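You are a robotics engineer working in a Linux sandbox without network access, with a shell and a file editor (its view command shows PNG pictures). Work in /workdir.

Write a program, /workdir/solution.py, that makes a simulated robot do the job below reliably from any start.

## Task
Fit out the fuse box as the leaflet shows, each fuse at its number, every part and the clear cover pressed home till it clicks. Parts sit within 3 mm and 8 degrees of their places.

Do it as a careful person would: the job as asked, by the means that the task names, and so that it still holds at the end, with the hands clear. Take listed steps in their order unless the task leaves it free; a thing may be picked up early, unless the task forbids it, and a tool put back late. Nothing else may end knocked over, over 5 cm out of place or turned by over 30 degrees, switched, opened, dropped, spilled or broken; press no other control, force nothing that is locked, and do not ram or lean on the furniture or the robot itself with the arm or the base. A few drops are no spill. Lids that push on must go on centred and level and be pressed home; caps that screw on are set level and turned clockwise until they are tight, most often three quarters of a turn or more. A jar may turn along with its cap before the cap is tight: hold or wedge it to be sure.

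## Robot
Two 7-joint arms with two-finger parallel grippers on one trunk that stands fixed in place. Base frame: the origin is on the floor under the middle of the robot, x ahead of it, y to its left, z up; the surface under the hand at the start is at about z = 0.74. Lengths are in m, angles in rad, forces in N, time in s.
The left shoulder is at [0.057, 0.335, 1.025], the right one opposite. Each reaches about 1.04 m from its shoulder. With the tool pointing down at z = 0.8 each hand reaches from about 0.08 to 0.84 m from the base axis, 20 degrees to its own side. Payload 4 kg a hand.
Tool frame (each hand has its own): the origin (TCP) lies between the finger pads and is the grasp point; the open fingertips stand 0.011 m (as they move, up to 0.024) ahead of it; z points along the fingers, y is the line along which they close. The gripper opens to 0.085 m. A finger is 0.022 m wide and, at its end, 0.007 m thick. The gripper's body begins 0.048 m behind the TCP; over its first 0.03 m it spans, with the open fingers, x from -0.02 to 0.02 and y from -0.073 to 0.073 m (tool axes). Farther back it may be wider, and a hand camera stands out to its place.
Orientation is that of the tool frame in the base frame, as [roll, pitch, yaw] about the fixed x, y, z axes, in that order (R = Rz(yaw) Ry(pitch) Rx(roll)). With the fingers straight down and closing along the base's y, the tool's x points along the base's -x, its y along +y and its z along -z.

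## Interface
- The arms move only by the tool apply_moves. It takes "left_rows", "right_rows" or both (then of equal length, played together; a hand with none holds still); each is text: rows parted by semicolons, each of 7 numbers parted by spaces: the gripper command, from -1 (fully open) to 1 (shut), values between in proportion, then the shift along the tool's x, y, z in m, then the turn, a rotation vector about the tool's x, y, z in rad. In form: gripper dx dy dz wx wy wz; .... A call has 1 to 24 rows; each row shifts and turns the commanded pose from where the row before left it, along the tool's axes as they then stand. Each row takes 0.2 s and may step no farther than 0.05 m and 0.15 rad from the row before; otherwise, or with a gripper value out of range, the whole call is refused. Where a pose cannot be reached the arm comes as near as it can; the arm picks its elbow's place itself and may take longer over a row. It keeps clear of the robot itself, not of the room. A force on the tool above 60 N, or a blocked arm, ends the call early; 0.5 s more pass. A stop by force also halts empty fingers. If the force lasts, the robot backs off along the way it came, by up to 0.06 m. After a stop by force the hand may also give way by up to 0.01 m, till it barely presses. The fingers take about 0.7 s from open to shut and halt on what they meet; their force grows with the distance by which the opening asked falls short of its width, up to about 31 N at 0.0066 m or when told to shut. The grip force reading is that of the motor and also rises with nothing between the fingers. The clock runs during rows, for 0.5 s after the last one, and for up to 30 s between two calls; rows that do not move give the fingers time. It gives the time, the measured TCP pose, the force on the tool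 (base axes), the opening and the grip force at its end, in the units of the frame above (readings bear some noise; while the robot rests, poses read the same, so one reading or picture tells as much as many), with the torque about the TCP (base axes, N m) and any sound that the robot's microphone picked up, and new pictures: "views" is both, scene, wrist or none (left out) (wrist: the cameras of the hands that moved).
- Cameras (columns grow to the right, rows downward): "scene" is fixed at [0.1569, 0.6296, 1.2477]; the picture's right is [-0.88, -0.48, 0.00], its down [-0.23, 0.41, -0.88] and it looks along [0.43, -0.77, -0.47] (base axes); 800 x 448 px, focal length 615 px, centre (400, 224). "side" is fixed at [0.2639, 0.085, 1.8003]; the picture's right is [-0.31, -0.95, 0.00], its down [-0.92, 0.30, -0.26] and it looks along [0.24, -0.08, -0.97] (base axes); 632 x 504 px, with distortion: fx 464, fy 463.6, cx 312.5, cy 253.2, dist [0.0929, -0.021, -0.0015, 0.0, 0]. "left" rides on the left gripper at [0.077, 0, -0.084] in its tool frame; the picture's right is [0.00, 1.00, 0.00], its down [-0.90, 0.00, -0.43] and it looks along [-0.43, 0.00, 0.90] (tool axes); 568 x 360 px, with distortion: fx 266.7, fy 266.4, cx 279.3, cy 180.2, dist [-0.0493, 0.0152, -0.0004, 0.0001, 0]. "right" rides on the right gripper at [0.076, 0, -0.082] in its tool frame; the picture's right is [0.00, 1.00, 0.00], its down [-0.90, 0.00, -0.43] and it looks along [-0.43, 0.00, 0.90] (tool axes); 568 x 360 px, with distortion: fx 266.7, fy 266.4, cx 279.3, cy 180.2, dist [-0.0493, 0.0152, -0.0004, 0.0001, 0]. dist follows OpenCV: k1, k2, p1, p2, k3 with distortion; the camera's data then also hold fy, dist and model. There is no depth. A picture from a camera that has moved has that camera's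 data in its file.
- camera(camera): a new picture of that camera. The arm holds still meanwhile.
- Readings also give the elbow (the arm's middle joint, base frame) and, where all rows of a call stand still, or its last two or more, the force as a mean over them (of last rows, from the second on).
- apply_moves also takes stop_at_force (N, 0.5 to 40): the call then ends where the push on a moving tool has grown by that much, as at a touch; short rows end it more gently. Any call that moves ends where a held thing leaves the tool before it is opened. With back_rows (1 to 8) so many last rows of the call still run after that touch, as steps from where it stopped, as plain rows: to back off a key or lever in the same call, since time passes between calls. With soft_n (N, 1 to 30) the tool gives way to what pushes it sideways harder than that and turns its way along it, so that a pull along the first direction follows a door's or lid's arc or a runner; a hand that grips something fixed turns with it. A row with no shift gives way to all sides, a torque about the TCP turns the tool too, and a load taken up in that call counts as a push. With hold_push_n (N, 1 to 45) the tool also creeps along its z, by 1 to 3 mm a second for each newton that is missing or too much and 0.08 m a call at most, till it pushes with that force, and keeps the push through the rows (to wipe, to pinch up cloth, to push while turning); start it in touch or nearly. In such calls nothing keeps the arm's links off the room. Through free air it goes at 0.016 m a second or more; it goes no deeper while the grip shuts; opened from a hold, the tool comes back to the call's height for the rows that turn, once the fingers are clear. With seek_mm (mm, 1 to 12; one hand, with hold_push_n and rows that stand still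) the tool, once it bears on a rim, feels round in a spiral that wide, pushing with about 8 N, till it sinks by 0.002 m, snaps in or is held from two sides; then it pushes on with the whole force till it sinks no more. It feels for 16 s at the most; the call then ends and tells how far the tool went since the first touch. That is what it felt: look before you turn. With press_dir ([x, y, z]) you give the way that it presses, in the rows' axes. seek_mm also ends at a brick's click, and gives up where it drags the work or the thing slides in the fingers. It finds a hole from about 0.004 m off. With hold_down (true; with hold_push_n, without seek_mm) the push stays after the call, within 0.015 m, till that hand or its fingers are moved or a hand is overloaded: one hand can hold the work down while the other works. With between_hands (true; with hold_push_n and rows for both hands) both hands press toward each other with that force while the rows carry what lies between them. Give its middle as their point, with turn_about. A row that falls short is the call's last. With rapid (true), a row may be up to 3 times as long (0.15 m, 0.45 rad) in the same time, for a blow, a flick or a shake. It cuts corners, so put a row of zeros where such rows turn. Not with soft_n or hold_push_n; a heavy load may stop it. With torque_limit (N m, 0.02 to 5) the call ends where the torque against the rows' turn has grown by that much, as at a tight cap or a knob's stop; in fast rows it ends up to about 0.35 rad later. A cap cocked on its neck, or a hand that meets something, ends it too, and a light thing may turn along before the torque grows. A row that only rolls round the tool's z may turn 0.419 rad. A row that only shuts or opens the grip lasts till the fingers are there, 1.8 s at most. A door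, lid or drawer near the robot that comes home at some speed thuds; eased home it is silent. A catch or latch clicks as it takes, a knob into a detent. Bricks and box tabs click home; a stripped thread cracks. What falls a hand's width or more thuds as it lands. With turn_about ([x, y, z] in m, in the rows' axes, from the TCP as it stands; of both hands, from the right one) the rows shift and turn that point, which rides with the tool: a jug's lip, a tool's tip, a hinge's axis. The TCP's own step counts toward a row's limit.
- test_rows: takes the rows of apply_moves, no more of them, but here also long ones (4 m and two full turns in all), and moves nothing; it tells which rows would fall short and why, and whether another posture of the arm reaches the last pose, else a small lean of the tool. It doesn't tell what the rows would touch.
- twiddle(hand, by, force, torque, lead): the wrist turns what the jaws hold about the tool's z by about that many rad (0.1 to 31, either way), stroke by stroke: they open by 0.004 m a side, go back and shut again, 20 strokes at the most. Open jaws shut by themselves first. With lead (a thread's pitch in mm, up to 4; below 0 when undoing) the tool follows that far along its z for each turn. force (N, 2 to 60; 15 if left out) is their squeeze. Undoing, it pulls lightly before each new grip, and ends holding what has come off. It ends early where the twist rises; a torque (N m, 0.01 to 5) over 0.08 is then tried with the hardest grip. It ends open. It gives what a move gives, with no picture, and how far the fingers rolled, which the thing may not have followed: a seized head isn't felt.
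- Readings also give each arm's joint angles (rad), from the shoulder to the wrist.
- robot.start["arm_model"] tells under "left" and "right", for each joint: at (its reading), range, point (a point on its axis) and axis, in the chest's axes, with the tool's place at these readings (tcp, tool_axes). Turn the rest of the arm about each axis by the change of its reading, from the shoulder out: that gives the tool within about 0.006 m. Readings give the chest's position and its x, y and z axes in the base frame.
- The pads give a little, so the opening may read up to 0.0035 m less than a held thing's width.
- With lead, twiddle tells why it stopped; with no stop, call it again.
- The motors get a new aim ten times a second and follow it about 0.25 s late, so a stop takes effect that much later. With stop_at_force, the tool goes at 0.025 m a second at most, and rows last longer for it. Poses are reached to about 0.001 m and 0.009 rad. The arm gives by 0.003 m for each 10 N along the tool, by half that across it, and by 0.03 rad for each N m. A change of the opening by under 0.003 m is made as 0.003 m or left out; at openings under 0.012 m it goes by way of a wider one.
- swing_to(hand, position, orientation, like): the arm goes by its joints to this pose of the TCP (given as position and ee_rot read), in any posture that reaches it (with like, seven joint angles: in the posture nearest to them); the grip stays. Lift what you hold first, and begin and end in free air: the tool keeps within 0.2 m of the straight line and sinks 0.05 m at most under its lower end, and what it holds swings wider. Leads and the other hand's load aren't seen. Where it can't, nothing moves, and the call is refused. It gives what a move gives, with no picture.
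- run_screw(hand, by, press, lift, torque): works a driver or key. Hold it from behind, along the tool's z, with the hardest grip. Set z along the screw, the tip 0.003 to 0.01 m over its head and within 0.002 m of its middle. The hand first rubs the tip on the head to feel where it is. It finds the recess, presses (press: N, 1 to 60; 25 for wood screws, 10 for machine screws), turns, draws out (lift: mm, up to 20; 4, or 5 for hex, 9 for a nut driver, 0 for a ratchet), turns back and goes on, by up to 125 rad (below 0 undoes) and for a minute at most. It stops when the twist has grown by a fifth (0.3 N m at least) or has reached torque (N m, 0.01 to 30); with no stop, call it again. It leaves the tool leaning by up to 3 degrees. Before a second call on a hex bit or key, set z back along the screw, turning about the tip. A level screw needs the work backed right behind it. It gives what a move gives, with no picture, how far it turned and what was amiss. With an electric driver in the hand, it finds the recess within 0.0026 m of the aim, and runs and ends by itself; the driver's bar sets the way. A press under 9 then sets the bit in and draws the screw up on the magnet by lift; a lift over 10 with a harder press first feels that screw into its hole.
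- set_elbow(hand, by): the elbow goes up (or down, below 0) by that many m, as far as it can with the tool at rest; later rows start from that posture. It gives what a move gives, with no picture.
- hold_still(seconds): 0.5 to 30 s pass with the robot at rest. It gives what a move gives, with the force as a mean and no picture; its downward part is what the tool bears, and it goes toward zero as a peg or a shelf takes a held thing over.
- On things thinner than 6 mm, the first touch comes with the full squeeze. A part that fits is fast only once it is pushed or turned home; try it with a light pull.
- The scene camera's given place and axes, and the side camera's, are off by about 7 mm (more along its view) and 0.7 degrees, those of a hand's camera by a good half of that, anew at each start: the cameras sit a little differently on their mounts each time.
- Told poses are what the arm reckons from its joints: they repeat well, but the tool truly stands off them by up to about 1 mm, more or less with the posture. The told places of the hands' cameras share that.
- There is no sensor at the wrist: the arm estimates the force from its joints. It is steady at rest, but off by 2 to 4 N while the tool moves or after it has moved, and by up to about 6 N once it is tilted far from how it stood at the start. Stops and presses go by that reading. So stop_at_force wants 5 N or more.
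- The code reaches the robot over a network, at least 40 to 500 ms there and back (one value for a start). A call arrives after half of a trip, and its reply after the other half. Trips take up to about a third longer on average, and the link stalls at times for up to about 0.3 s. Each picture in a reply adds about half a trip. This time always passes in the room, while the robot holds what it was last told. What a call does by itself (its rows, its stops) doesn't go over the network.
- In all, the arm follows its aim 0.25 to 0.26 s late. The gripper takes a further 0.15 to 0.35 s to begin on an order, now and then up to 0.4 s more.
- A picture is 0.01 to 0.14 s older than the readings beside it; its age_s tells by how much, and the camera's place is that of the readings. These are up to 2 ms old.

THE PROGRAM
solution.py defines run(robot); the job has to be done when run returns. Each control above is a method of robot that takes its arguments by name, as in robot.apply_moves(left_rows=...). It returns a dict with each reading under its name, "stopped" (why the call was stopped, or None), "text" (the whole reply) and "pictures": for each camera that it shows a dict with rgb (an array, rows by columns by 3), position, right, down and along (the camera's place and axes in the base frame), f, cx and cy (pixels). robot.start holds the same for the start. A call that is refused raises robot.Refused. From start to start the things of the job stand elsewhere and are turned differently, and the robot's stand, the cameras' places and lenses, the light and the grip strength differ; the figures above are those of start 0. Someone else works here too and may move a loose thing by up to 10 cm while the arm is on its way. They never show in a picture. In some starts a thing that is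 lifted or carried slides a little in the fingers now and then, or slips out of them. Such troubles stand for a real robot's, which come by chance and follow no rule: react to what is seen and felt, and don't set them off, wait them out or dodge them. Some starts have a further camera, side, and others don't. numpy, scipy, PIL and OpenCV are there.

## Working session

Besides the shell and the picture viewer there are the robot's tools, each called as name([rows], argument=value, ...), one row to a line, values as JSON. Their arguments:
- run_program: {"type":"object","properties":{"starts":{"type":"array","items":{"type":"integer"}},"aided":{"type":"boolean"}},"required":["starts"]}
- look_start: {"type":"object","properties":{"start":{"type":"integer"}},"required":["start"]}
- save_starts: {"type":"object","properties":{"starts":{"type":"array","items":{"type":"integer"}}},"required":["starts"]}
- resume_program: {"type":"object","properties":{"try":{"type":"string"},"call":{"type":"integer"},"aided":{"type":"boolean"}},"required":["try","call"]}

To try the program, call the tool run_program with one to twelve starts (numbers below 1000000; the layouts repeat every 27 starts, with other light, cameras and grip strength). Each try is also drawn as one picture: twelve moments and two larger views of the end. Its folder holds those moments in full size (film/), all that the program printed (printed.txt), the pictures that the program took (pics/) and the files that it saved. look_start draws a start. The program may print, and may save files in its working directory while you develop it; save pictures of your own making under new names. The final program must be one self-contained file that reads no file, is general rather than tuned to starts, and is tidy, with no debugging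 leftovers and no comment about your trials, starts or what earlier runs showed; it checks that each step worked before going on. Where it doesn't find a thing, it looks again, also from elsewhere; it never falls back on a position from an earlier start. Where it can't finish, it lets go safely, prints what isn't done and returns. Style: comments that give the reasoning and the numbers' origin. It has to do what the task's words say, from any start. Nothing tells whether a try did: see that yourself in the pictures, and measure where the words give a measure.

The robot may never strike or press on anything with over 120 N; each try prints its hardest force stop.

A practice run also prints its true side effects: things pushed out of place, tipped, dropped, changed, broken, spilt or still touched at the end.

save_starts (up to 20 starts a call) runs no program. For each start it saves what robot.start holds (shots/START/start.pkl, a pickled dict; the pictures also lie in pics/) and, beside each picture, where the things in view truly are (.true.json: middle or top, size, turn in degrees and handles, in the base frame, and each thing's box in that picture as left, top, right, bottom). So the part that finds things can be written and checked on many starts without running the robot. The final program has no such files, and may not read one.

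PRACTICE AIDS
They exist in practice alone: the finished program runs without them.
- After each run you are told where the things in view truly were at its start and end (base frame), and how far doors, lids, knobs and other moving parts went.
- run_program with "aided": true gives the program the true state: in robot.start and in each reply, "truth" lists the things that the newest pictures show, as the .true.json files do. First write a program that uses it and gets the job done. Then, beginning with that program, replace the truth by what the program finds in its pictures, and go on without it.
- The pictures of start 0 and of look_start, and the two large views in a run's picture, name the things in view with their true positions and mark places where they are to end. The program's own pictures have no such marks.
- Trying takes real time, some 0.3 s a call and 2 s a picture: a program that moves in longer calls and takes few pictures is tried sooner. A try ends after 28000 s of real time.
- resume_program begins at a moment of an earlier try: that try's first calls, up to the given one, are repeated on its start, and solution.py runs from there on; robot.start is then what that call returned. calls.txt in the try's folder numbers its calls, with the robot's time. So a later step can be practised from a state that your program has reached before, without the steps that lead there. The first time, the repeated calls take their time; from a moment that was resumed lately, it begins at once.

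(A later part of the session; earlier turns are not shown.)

```bash
cd /workdir && wc -l src/*.py core.py && cat solution.py | head -80 && cat build.sh inline.py
```

```text
   167 src/a_base.py
   304 src/b_hand.py
   218 src/c_see.py
   102 src/d_box.py
   275 src/e_parts.py
   167 src/f_bench.py
   117 src/g_grips.py
   561 src/h_work.py
  1911 core.py
  3822 total
import sys; sys.path.insert(0,'/workdir')
import dev
from core import *
from dev import S,say,log
def cover_exp(F,tilt):
    h=F.right; B=F.bench
    F.persist('cover',lambda:F.fetch(F.locate(COVER)))
    part=F.locate(COVER); c=part.middle; yaw=turn_of(level_axes(part.pose))[2]; B.loose.remove(part)
    things=B.clutter()+B.furniture()
    T0=frame(turn=X*tilt*DEG)@pointing_down((0,0,0),0)
    ys=sorted(np.arange(-.15,.25,.02),key=lambda y:-min((finger_shape(.031)+HAND_BODY+Shape.spans(((-70,70),(-50,30),(0,30)))).gaps(shifted(T0,(.41,y,.775)),things,.04)[0],.04)+abs(y-.08)*.02)
    yaw=(yaw+np.pi)%np.pi-np.pi/2
    for k in range(5):
        h.asked=.06
        Ts=[pointing_down(np.r_[c[:2],B.table+.016+tip_reach(.03)],yaw+a) for a in(0,np.pi)]
        n=F.first_reached(h,[(shifted(T,Z*.05),T) for T in Ts])
        if n is None: say('no reach'); return
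        h.move(Ts[n],step=.005,stop_at_force=7); h.move(opening=0); say('width',h.opening); h.rise(.06)
        G=shifted(T0,np.array([.41,ys[0],B.table+.045])-place(T0,Z*tip_reach(.03))); Gs=[G,G@HALF_TURN]
        n=F.first_reached(h,[(shifted(G,Z*.03),G) for G in Gs])
        if n is None: say('no reach 2'); return
        G=Gs[n]; say('way round',n)
        h.move(G); h.move(shifted(G,-Z*.035),step=.002,stop_at_force=6); say('tip height',place(h.pose,Z*tip_reach(h.opening))[2]-B.table,h.opening)
        h.look()
        h.rise(.002); h.move(opening=h.opening+.006); h.move(h.pose@frame(-Z*.05),step=.01); h.rise(.03)
        h.asked=FULL_OPENING
        F.view_of(h,np.array([.41,ys[0],TABLE]),.3,-90,-25)
        Tr=h.robot.camera(camera='right')['truth']; Tr=Tr['things'] if isinstance(Tr,dict) else Tr
        t=[t for t in Tr if 'cover' in t['name']][0]; say('ROLLED',t); c=np.array(t['centre']); yaw=0
        for y,l in((-180,10),(-270,10),(-90,10),(-90,-55)): F.view_of(h,c,.18,y,l)
def run(robot):
    s=dev.start_no(); S['cap']=750
    if s>=160:
        def fit_out(self):
            try: cover_exp(self,{160:52,161:58,162:64,163:58}[s])
            except Setback as e: say('setback',e)
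        Fitter.fit_out=fit_out; dev.main(robot)
    elif s>=156:
        fo=Fitter.fit_out
        def fit_out(self):
            def prep():
                self.fetch(self.locate(FLASHER))
                for turn in {156:(65,),157:(-65,),158:(45,45),159:(-40,)}[s]:
                    p=self.locate(FLASHER); say('roll',self.roll(p,turn*DEG))
                self.fetch(self.locate(FLASHER))
            self.persist('prep',prep); fo(self)
        Fitter.fit_out=fit_out; dev.main(robot,[4])
    else: S['drop']=[BLACK_RELAY,BLACK_RELAY,WHITE_RELAY]; dev.main(robot,[0,1])
#!/bin/bash
cd /workdir; cat src/*.py > core.py
# builds a one-file practice version: the program plus the logging harness
src=open('core.py').read(); dev=open('dev.py').read()
open('solution.py','w').write("import os\nos.environ.setdefault('OMP_NUM_THREADS','1'); os.environ.setdefault('OPENBLAS_NUM_THREADS','1')\nimport sys,types\nSRC="+repr(src)+"\ncore=types.ModuleType('core'); sys.modules['core']=core; exec(compile(SRC,'core.py','exec'),core.__dict__)\n"+dev+"\ndef run(robot): main(robot)\n")
```

```bash
cd /workdir && cat src/h_work.py
```

```text
# ---------------------------------------------------------------- the job

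DOWN = 2.5 * MM     # a part that is home reads within 1.7 mm of its height; one in its funnel, 3.5 mm higher
GONE = -4.5 * MM    # a part that has fallen over is at least 6 mm lower
ATTEMPTS = 10


class Fitter:
    """Does the job. Either hand fetches a part and lays it in front of the box with its pins to the
    left; the right hand picks it up from there and puts it in."""

    def __init__(self, robot):
        self.left, self.right = self.hands = Hand(robot, "left"), Hand(robot, "right")
        self.bench = None
        self.last_seen = {}         # for each kind, where a search begins
        self.setbacks = 0           # how many attempts in a row have failed
        self.failed = []            # tool poses of the grips that did not bring their part away

    # ------------------------------------------------------------ getting about

    def obstacles(self, hand, but=None):
        other = self.right if hand is self.left else self.left
        unknown = Shape.spans(((150, 1200), (-900, 900), (700, 800)))     # nothing loose is 60 mm tall
        known = unknown if self.bench is None else self.bench.fixtures() + self.bench.clutter(but)
        return known + other.shape().moved(other.pose)

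    def hands_for(self, point):
        """Both hands, the better one for this point first. The right one does all that it reaches with ease."""
        easy = np.linalg.norm((point - self.right.shoulder)[:2]) < 0.62
        return (self.right, self.left) if easy or point[1] < 0 else (self.left, self.right)

    def arrive(self, hand, goal, then=()):
        """Brings the hand to the goal, with the other one out of the way. Gives whether it could."""
        if not hand.in_reach(np.array([goal, *then])).all():
            return False
        for other in self.hands:
            if other is not hand and not other.at(other.rest):
                other.park(self.obstacles(other))
        obstacles = self.obstacles(hand)
        return hand.shape().gaps(goal, obstacles)[0] > 2 * MM and hand.reach(goal, obstacles, then)

    def first_reached(self, hand, options):
        """Tries the options, each a goal and the poses after it, and again with the arm untwisted."""
        for _ in range(2):
            for number, (goal, *then) in enumerate(options):
                if self.arrive(hand, goal, then):
                    return number
            hand.park(self.obstacles(hand))
        return None

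    def park(self):
        for hand in self.hands:
            hand.park(self.obstacles(hand))

    # ------------------------------------------------------------ looking

    def view_from(self, hand, goal):
        """A list with the picture from that tool pose, or an empty one. Shut fingers would hide its middle."""
        hand.asked = FULL_OPENING
        return [hand.look()] if self.arrive(hand, goal) else []

    def view_of(self, hand, target, distance, yaw, lean):
        """The same for a target and a side (degrees, for the right hand; mirrored for the left)."""
        return self.view_from(hand, looking_at(target, distance, -hand.side * yaw * DEG, lean * DEG))

    def find_box(self):
        """Finds the box, and with it calibrates both cameras."""
        self.park()
        for x, y in grid((0.58, 0.43, 0.7), (-0.05, 0.15, -0.25)):
            views = self.view_of(self.right, np.array([x, y, TABLE]), 0.32, -180, -30)
            match, box = spot_box(*views) if views else (0, None)
            if match > 0.45:        # the box matches by 0.55 to 0.7, anything else by 0.35 at most
                break
        else:
            raise Setback("it is not to be found")
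        rough = frame(np.r_[box[:2, 3], TABLE + BOX_HEIGHT], turn_of(box))
        for hand in (self.right, self.left):
            views = []
            for distance in (0.19, 0.24):
                for yaw, lean in ((-270, 20), (-270, -10), (-180, -25), (-180, -50), (-90, -45), (-90, -10), (0, -5)):
                    views += self.view_of(hand, place(rough, (0.035, -0.04, 0)), distance, yaw, lean)
                box = calibrate(hand, views, rough)
                if box is not None:
                    break
                hand.park(self.obstacles(hand))
            else:
                raise Setback("too few pictures show it clearly")
            self.bench = self.bench or Bench(box)
            rough = frame(np.r_[box[:2, 3], TABLE + BOX_HEIGHT], turn_of(box))
            hand.bias = hand.bias + box[:3, 3] - self.bench.box[:3, 3]
            hand.read(hand.reply)

    def survey_view(self, spot, again=False):
        """A picture from 0.3 m above the spot, by the hand on that side; the second time from elsewhere."""
        hand = self.hands_for(np.r_[spot, TABLE])[0]
        sides = [(-180, -22), (-180, -40), (-90, -25)] if spot[0] > 0.5 else [(-90, -25), (0, -20), (-180, -10)]
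        for yaw, lean in sides[again:]:
            views = self.view_of(hand, np.r_[spot, TABLE], 0.3, yaw, lean)
            if views:
                break
        return views

    def survey(self):
        """Finds the leaflet and the loose parts."""
        views = []
        for spot in ((0.58, 0.12), (0.75, 0.12), (0.75, 0.36), (0.58, 0.36), (0.4, 0.36), (0.4, 0.12), (0.4, -0.1), (0.4, -0.33),
                     (0.4, -0.56), (0.58, -0.56), (0.75, -0.56), (0.75, -0.33), (0.58, -0.33), (0.58, -0.1), (0.75, -0.1)):
            views += self.survey_view(spot)
        if not self.bench.find_leaflet(views):
            for spot in grid([0.78], (-0.25, 0, 0.25)):
                views += self.survey_view(spot, again=True)
            self.bench.find_leaflet(views)
        self.bench.notice(views)

    def locate(self, kind):
        """A loose part of this kind whose pose can be relied on. If none is known, the whole table is
        searched twice, from different sides and beginning where one was last seen."""
        spots = grid((0.36, 0.48, 0.6, 0.74), np.arange(-0.6, 0.5, 0.2))
        last = self.last_seen.get(kind, self.right.rest[:3, 3])[:2]
        spots = [last, *spots[np.linalg.norm(spots - last, axis=1).argsort()]]

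        def candidates():
            return [part for part in self.bench.loose if part.kind is kind
                    and not (part.needs_a_look and any(np.linalg.norm(part.middle - at) < 0.012 for at in refuted))]

        def remoteness(part):       # one that lies on the box has to come away first
            return np.linalg.norm(part.middle[:2] - last) - 0.3 * part.quality - (part.middle[2] > TABLE + 0.025)

        for again in (False, True):
            refuted = []
            for number, spot in enumerate(spots):
                # A twin that is not accounted for may have fallen onto the box, so it is sought nearby first.
                count = 1 if again or number > 4 else self.bench.unseated.count(kind)
                while len(parts := sorted(candidates(), key=remoteness)[:count]) == count:
                    unsure = [part for part in parts if part.needs_a_look]
                    if not unsure:
                        return parts[0]
                    refuted.append(unsure[0].middle)
                    self.inspect(unsure[0])
                if number != 4 or kind is COVER or not self.grope(kind, last, np.inf if again else 0.06):
                    self.bench.notice(self.survey_view(spot, again), wanted=kind)
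        return None

    def inspect(self, part):
        """Looks at the part closely from three sides."""
        middle, views = part.middle, []
        hand = self.hands_for(middle)[0]
        sides = [*grid(np.arange(-315, 1, 45), (10, -55)), (-180, -25), (-90, -25), (-180, -45), (-135, -40), (-225, -40)]
        goals = [looking_at(middle, 0.18, yaw * DEG, lean * DEG) for yaw, lean in sides]
        fixtures = self.bench.fixtures() + self.bench.clutter(part)
        goals = [goal for goal in goals if not fixtures.hides(middle[None] + 2 * MM * Z, (goal @ CAMERA)[:3, 3])[0]]

        if part.kind is FLASHER:        # its blades show from that end and from the sides only
            goals = [goal for goal in goals if (goal @ CAMERA)[:3, 2] @ part.pose[:3, 2] > -0.25]

        def likeness(goal):
            # The first view is to face the pins, each further one to differ from those before.
            sight = (goal @ CAMERA)[:3, 2]
            alike = max((sight @ view.pose[:3, 2] for view in views), default=-sight @ part.pose[:3, 2])
            return alike + 0.03 * apart(goal, hand.pose)[1]

        while goals and len(views) < 3:
            views += self.view_from(hand, goals.pop(np.argmin([likeness(goal) for goal in goals])))
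        self.bench.settle(part, views)

    # ------------------------------------------------------------ picking up and putting down

    def approach(self, hand, part, grips):
        """Brings the open hand before the first of the grips that it can reach, and looks at the part
        from there. Gives that grip, as the part now lies."""
        hand.asked = grips[0][1]
        number = self.first_reached(hand, [(tool @ BACK_OFF, tool) for tool, _ in grips])
        if number is None:
            return None
        tool, opening = grips[number]
        self.failed.append(tool)        # till it has worked
        hand.move(tool @ BACK_OFF, opening=opening)
        view, before = hand.look(), part.pose
        self.last_seen[part.kind] = part.middle
        if not part.track(view, self.bench):
            part.doubt()
            raise Setback("it does not lie as was thought")
        tool = part.pose @ inverse(before) @ tool
        self.bench.notice([view], part)        # its neighbours may have been moved
        if hand.shape().gaps(tool, self.bench.clutter(part))[0] < -2 * MM:
            raise Setback("something has come in the way")
        part.doubt()        # from here on the fingers may shift it
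        return tool

    def take(self, hand, part):
        """Shuts the fingers on the part, checks that they hold it, notes how it sits in them and lifts it."""
        kind = part.kind
        hand.move(opening=0)
        pose, level = (inverse(hand.pose) @ pose for pose in (part.pose, level_pose(part)))
        axis = np.abs(level[1, :3]).argmax()
        squaring = np.cross(level[:3, axis] * np.sign(level[1, axis]), Y)
        # The squeeze turns the part square to the pads, or some of the way: the opening tells how far,
        # and whether a pad has passed over the pins.
        for shape, share in itertools.product((kind.shape, kind.body), (1, 0.75, 0.5, 0.25, 0)):
            turn = frame(pose[:3, 3], squaring * share) @ frame(-pose[:3, 3])
            spans = place(turn @ level, shape.corners())[:, 1]
            if -3.5 * MM < hand.opening - np.ptp(spans) < 2 * MM:
                break
        else:
            hand.move(opening=max(np.ptp(spans), hand.opening) + SIDE_ROOM)
            raise Setback("the fingers did not close on it as planned")
        hand.kind, hand.held = kind, shifted(turn @ pose, -Y * (spans.min() + spans.max()) / 2)
        hand.taken_at = hand.pose
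        hand.draw_up(0.045)
        self.bench.loose.remove(part)
        self.failed.pop()

    def fetch(self, part):
        """Takes the part wherever it lies and lays it ready for the right hand."""
        obstacles, plans = self.bench.clutter(part) + self.bench.furniture(), []
        for hand in self.hands_for(part.middle):
            grips = fetching_grips(part, hand, obstacles, self.failed)
            plans += [(grips[0][0] + 1.5 * len(plans), hand, grips)] if grips else []
        for _, hand, grips in sorted(plans, key=lambda plan: plan[0]):
            tool = self.approach(hand, part, [grip[1:] for grip in grips])
            if tool is not None:
                break
        else:
            part.doubt()
            raise Setback("no hand can get at it")
        over = shifted(tool, Z * 2 * MM)
        hand.move(over @ frame(-Z * min(0.025, part.kind.radius)))
        # Open fingers that straddle a rack meet nothing, and must not sink so far that they shut on it.
        lower, fixtures = frame(np.outer(np.arange(1, 6), -Z * MM)) @ tool, self.bench.fixtures()
        stopped = finger_shape(hand.opening).grown((-2 * MM, -2 * MM, 0)).gaps(lower, fixtures) < 0
        clear = finger_shape(hand.opening, 0).gaps(lower, self.bench.furniture()) > MM
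        if not hand.touch_down(tool, over, farther=np.cumprod(stopped | clear).sum() * MM):
            raise Setback("the fingers met something on the way down")
        self.take(hand, part)
        self.lay_down(hand)

    def grope(self, kind, near, within):
        """Feels for a part that can't be seen against the box: the fingers shut over one free patch of it
        after another, nearest first. Lays down what they catch, and gives whether there was anything."""
        opening, bench = 0.065, self.bench
        # They shut along the two lanes of the case, and across each socket.
        lanes = frame(grid((-27, 33), np.arange(55, -150, -24), [-8]) * MM)
        sockets = frame(np.array([socket for _, socket, _ in STEPS[:-1]]) * MM, Z * np.pi / 2)
        patches = bench.box @ np.r_[sockets, lanes]
        distances = np.linalg.norm(patches[:, :2, 3] - near, axis=1)
        for patch in patches[distances.argsort()][:(distances < within).sum()]:
            for lean, hand in itertools.product((0, -20 * DEG, 20 * DEG), self.hands_for(patch[:3, 3])):
                tool = patch @ pointing_down((0, 0, 0), 0, lean) @ frame(-Z * tip_reach(0))
                tool, hand.asked = shifted(tool, Z * (2.5 * MM + PAD_HALF_WIDTH * abs(np.sin(lean)))), opening
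                if (finger_shape(opening, 0).gaps(tool, bench.furniture() + bench.clutter())[0] > 1.5 * MM
                        and self.arrive(hand, shifted(tool, Z * 0.045), [tool])):
                    break
            else:
                continue
            hand.move(opening=opening)
            if hand.move(tool, step=4 * MM, stop_at_force=6) or hand.pose[2, 3] < tool[2, 3] + 3 * MM:
                hand.move(opening=0)
                if hand.opening > NO_PART:      # how it is held isn't known, but it reaches little lower than the tips
                    hand.kind, hand.held = kind, inverse(hand.pose) @ patch @ resting(kind, FLAT, -kind.pin_length)
                    hand.taken_at = hand.pose
                    hand.draw_up(0.045)
                    self.lay_down(hand)
                    return True
            hand.rise(tool[2, 3] + 0.045 - hand.pose[2, 3])
        return False

    def stages(self, kind):
        """(cost, pose) of the free places before the box where the right hand could pick up such a part."""
        hand = self.right
        # The wrist is most at ease where the hand points a little away from the robot, rather than straight left.
        x, y, heading = grid(np.arange(-0.23, -0.1, 0.02), np.arange(-0.24, 0.4, 0.02), (-25, -15, -5, 3)).T
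        height = (kind.height if kind is COVER else kind.thickness) / 2
< truncated lines 275-284 >
...n [(costs[k], axes[k]) for k in costs.argsort() if usable[k]]

    def lay_down(self, hand):
        """Lays the held part on a free place, and looks how it came to lie."""
        kind, shape, options = hand.kind, hand.shape(), []
        for (cost, stage), (effort, lean), turn in itertools.product(self.stages(kind)[:8], laying_leans(kind, hand.held),
                                                                     (0, -90, 90, 180)):
            tool = pointing_down((0, 0, 0), 0, lean)
            pose = tool @ hand.held
            tool = stage @ frame(turn=Z * turn * DEG) @ inverse(frame(pose[:3, 3]) @ level_axes(pose)) @ tool
            bearing = finger_shape(hand.opening) + kind.shape.moved(hand.held)
            low = bearing.moved(tool).corners()[:, 2].min()
            if kind is FLASHER and cant(kind, pose) < 10 * DEG:
                low = min(finger_shape(hand.opening).moved(tool).corners()[:, 2].min(), stage[2, 3] - kind.width / 2)
            tool = shifted(tool, Z * (self.bench.table - low))
            options.append((cost + effort + 5 * (turn != 0), tool))
        things = self.bench.clutter() + self.bench.furniture()
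        tools = [tool for _, tool in sorted(options, key=lambda option: option[0])
                 if hand.in_reach(tool) and shape.gaps(tool, things)[0] > 8 * MM][:24] + [hand.taken_at]
        number = self.first_reached(hand, [(shifted(tool, Z * 0.03), tool) for tool in tools])
        if number is None:
            raise Setback("there is no place to put it down")
        hand.move(shifted(tools[number], Z * 6 * MM))
        hand.touch_down(tools[number])
        self.last_seen[kind] = (hand.pose @ hand.held)[:3, 3]
        hand.let_go(0.055)
        self.bench.notice([hand.look()])

    def roll(self, part, turn):
        """Rolls the flasher under the shut fingertips. Gives False, and leaves it, where there is no room."""
        hand, kind = self.right, part.kind
        # Its top travels twice as far as its axis, and the touch wanders along the tips, which last for 70 degrees.
        way = np.clip(turn, -70 * DEG, 70 * DEG) * kind.width * np.cross(part.pose[:3, 2], Z)
        top = part.middle + Z * (kind.width / 2 + tip_reach(0)) - way / 4
        tools = pointing_down(top, turn_of(level_axes(part.pose))[2]) @ np.array([np.eye(4), HALF_TURN])
        rolled, hand.asked = shifted(part.pose, way / 2), 0
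        if not part.lies_free or kind.shape.gaps(rolled, self.bench.clutter(part) + self.bench.furniture())[0] < 4 * MM:
            return False
        number = self.first_reached(hand, [(shifted(tool, Z * 0.02), tool, shifted(tool, way)) for tool in tools])
        if number is None:
            return False
        part.doubt()
        hand.move(shifted(tools[number], Z * 4 * MM))
        hand.push(7, steer=0)
        hand.push(7, shifted(hand.pose, way), steer=0)
        hand.rise(0.04)
        part.pose = rolled
        return True

    def pick(self, part):
        """Takes the part in the seating grip. Gives False, and leaves it, where it doesn't lie ready for that."""
        hand, kind = self.right, part.kind
        if not part.lies_free:
            return False
        axes = level_axes(part.pose)
        axes = axes @ HALF_TURN if kind is COVER and axes[1, 1] < 0 else axes
        tool, opening = ready_pose(kind, part.middle, axes) @ seating_grip(kind), kind.width + 2 * SIDE_ROOM
        things = self.bench.clutter(part) + self.bench.furniture()
        room = (finger_shape(opening, kind.width) + HAND_BODY).gaps([tool, tool @ BACK_OFF], things).min()
        if kind is not COVER and not -50 * DEG < turn_of(axes)[2] < 10 * DEG or room < 2 * MM or not hand.in_reach(tool, 0.02):
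            return False
        tool = self.approach(hand, part, [(tool, opening)])
        if tool is None:
            return False
        hand.move(shifted(tool, Z * 6 * MM))
        if kind is COVER:
            hand.move(tool)
        elif not hand.touch_down(tool):
            raise Setback("the fingers met something on the way down")
        self.take(hand, part)
        if kind is not COVER:       # the fingertips' corners and the part's side were both on the table
            corner = place(hand.taken_at, (-PAD_HALF_WIDTH, 0, tip_reach(kind.width)))
            pose = hand.taken_at @ hand.held
            hand.held = inverse(hand.taken_at) @ shifted(pose, Z * (corner[2] + kind.thickness / 2 - pose[2, 3]))
        return True

    # ------------------------------------------------------------ putting in

    def way_in(self, home):
        """The tool's pose for the held part at home. Of the two ways round, the one with the camera
        to the right and toward the robot is taken, unless the hand has no room there."""
        hand, kind = self.right, self.right.kind
        # The fingers count as thicker, so that they can't straddle a neighbour: they would pull it out.
        shape = finger_shape(kind.width, kind.width - 10 * MM) + HAND_BODY.grown(4 * MM)
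        tools = sorted(np.array([home, home @ HALF_TURN]) @ inverse(hand.held), key=lambda tool: tool[:2, 0].sum())
        tips = place(home, -Z * (kind.height / 2 + kind.pin_length))
        # At the end of its reach the hand leans up to a fifth less, and the part goes in tilted by as much.
        for tool, share in itertools.product(tools, (0, 0.1, 0.2)):
            tool = frame(tips, tipping(tool, -Z) * share) @ shifted(tool, -tips)
            if hand.in_reach(tool, 3 * MM) and shape.gaps(tool, self.obstacles(hand))[0] > -3 * MM:
                return tool
        raise Setback("the hand has no room at the socket")

    def insert(self, step, tool):
        """Pushes the held part into its socket till it clicks, or as far as the grip allows."""
        hand, kind, home = self.right, step.kind, step.home
        travel = 7 * MM if kind is COVER else kind.pin_length       # from the first touch to home
        # The part is turned upright before the box, where there is room.
        over = shifted(tool, Z * (travel + 0.03))
        before = shifted(over, X * (self.bench.box[0, 3] - 0.11 - home[0, 3]))
        hand.clicked = False
        if self.first_reached(hand, [(before, over, tool)]) is None:
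            raise Setback("the arm cannot reach the socket")
        if kind in FUSES.values() and has_shifted(hand.look(), kind, hand.pose @ hand.held):
            raise Setback("it has shifted in the fingers")
        if not self.arrive(hand, over, [tool]):
            raise Setback("the arm cannot reach the socket")

        def wiggle(force, turn=0):
            middle = frame(home[:3, 3], Z * turn * DEG) @ shifted(hand.pose, -home[:3, 3])
            swing = np.minimum(2 * MM, kind.size / 6)      # a thin part would twist in the fingers
            hand.push(force, *[shifted(middle, swing * way) for way in compass(12)], middle)

        def height():
            return hand.pose[2, 3] - tool[2, 3]

        # The sockets' funnels catch pins that come 1.3 mm off, so places that far round the middle are tried too.
        for number, aside in enumerate([0 * X, *1.5 * MM * compass(3, RANDOM.uniform(0, 2 * np.pi))]):
            aim = shifted(tool, aside - 0.5 * MM * X + Z * (travel + 3.5 * MM))
            if not hand.move(aim, step=0.01, stop_at_force=10) and height() > travel + 6 * MM:
                step.blocked = True
                hand.rise(0.02)
                hand.move(before)
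                raise Setback("something lies on the socket")
            hand.move(aim)      # a second, short move takes up what friction left of the first
            hand.push(7, steer=0)
            hand.push(kind.force)
            for turn in (0, 4, 4, -12, -4) if kind is FLASHER else (0,):      # its blades' direction is known least well
                if not hand.clicked:
                    wiggle(kind.force, turn)
            if not hand.clicked and height() < 0.75 * travel:
                wiggle(1.4 * kind.force)
            # Pins that stand beside the slot let the hand sink too, as the part keels over in the fingers.
            astray = np.linalg.norm((hand.pose - tool)[:2, 3]) > 3 * MM
            if hand.clicked or number > 0 and height() < DOWN and not astray:
                return
            hand.rise(travel + 0.01 - height())
            if astray:
                break
        hand.move(over, before)
        raise Setback("it does not go in")

    def press(self, step):
        """Presses on the part's top with the shut fingertips, harder if it hasn't clicked or isn't down.
        Gives how much higher than at home the top was felt."""
        hand, top, tools = self.right, place(step.home, Z * step.kind.height / 2), []
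        yaws = sorted((90, -90), key=lambda yaw: apart(pointing_down(top, yaw * DEG), hand.pose)[1])
        for lean, yaw in grid((0, 12, 24), yaws):       # for far sockets the hand leans toward the robot
            tool = frame(turn=-Y * lean * DEG) @ pointing_down((0, 0, 0), turn_of(self.bench.box)[2] + yaw * DEG)
            edges = place(tool, grid([0], (-TIP_THICKNESS, TIP_THICKNESS), [tip_reach(0)]))
            tools.append(shifted(tool, top - edges[edges[:, 2] < edges[:, 2].min() + MM].mean(0)))
        tools = [tool for tool in tools if hand.in_reach(tool, 5 * MM)]
        hand.asked = 0
        number = self.first_reached(hand, [(shifted(tool, Z * 0.025), tool) for tool in tools])
        if number is None:
            raise Setback("the arm cannot reach it to press it")
        for force in (16, 30, 30):
            hand.move(shifted(tools[number], Z * 6 * MM))
            hand.push(force)
            excess = hand.pose[2, 3] - tools[number][2, 3]
            hand.rise(0.045 - min(excess, 0))
            if hand.clicked and excess < DOWN or excess < GONE:
                break
        return excess

    def take_back(self, kind, tool, held):
        """Takes hold of the part again as it was held, and draws it out of its socket."""
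        hand = self.right
        hand.asked = kind.width + 2 * 4 * MM
        hand.move(*sweep(hand.pose, shifted(tool, Z * 0.04)))
        hand.move(tool, step=4 * MM, stop_at_force=7)
        hand.move(opening=0)
        if abs(hand.opening - kind.width) < 3 * MM:
            hand.kind, hand.held = kind, held
            hand.draw_up(0.05)
        else:
            hand.let_go(0.05)

    def put_in(self, step):
        """Brings the step's part to its socket and leaves it there."""
        hand, kind = self.right, step.kind
        for number in range(6):
            part = self.locate(kind)
            if part is None:
                step.attempts += ATTEMPTS
                raise Setback("it is not to be found")
            # Blades that lie far from level are hard to make out, and would need the hand to lean out of its reach.
            if 0 < number < 4 and abs(roll_of(part)) > 22 * DEG and self.roll(part, roll_of(part)):
                continue
            if self.pick(part):
                break
            self.fetch(part)
        else:
            raise Setback("it will not lie ready")
        tool, held = self.way_in(step.home), hand.held
        try:
            self.insert(step, tool)
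        except Setback as setback:
            # A part that has slipped right over its socket may stand in it, and need only the press.
            if setback.lost and np.linalg.norm((setback.lost[1] - step.home[:3, 3])[:2]) < 8 * MM:
                step.grip = tool, held
            raise
        step.grip = tool, held
        hand.let_go(kind.height)

    def seat(self, step):
        """One attempt at getting the step's part home."""
        if step.blocked:
            step.blocked = False
            self.grope(step.kind, step.home[:2, 3], 0.045)
        if step.grip is None:
            self.put_in(step)
        excess = self.press(step)
        (tool, held), step.grip = step.grip, None
        if not (self.right.clicked and GONE < excess < DOWN):
            if excess > GONE:
                self.take_back(step.kind, shifted(tool, Z * excess), held)
            raise Setback("it did not click home", (step.kind, step.home[:3, 3]))
        self.bench.tick(step)
        self.failed = []

    def recheck(self):
        """Wherever a catch was heard to let go, presses the parts round that place and feels if they are home."""
        for hand in self.hands:
            while hand.pops and COVER in self.bench.unseated:
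                for step in self.bench.seated:
                    self.right.clicked = True
                    if np.linalg.norm((hand.pops[0] - step.home[:3, 3])[:2]) < 0.04 and not GONE < self.press(step) < DOWN:
                        step.done = False
                        raise Setback(f"the {step.kind.name} has come out", (step.kind, step.home[:3, 3]))
                hand.pops.pop(0)

    # ------------------------------------------------------------ the whole job

    def attempt(self, name, action, *arguments):
        """Gives whether the action went through. It begins with the hands empty and clear of the work."""
        try:
            for hand in self.hands:
                if hand.pose[2, 3] < 0.83:
                    (hand.draw_up if hand.kind else hand.rise)(0.04)
                if hand.kind:
                    self.lay_down(hand)
            if self.setbacks > 1:       # from another posture, what failed twice may work
                self.park()
            self.recheck()
            action(*arguments)
            self.setbacks = 0
        except Setback as setback:
            print(f"{name}: {setback}")
            self.setbacks += 1
            self.last_seen.update([setback.lost] if setback.lost else [])
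        return self.setbacks == 0

    def persist(self, name, action):
        return any(self.attempt(name, action) for _ in range(ATTEMPTS))

    def next_step(self, allowed):
        """The first step that is open and has attempts left. The cover stays off while a fuse is missing."""
        fuses_in = not set(FUSES.values()) & set(self.bench.unseated)
        return next((step for step in self.bench.steps if not step.done and step.attempts < allowed
                     and (fuses_in or step.kind is not COVER)), None)

    def fit_out(self):
        for allowed in (ATTEMPTS, 2 * ATTEMPTS):     # a part that was hemmed in or hidden may lie free later
            while step := self.next_step(allowed):
                step.attempts += 1
                self.attempt(step.kind.name, self.seat, step)


def run(robot):
    fitter = Fitter(robot)
    if fitter.persist("fuse box", fitter.find_box) and fitter.persist("survey", fitter.survey):
        fitter.fit_out()
        names = ", ".join(kind.name for kind in fitter.bench.unseated)
        print(f"Not fitted: {names}." if names else "All parts are fitted and have clicked home.")
    else:
        print("Nothing is fitted: the fuse box and its parts could not be made out.")
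    fitter.persist("parking", fitter.park)
```

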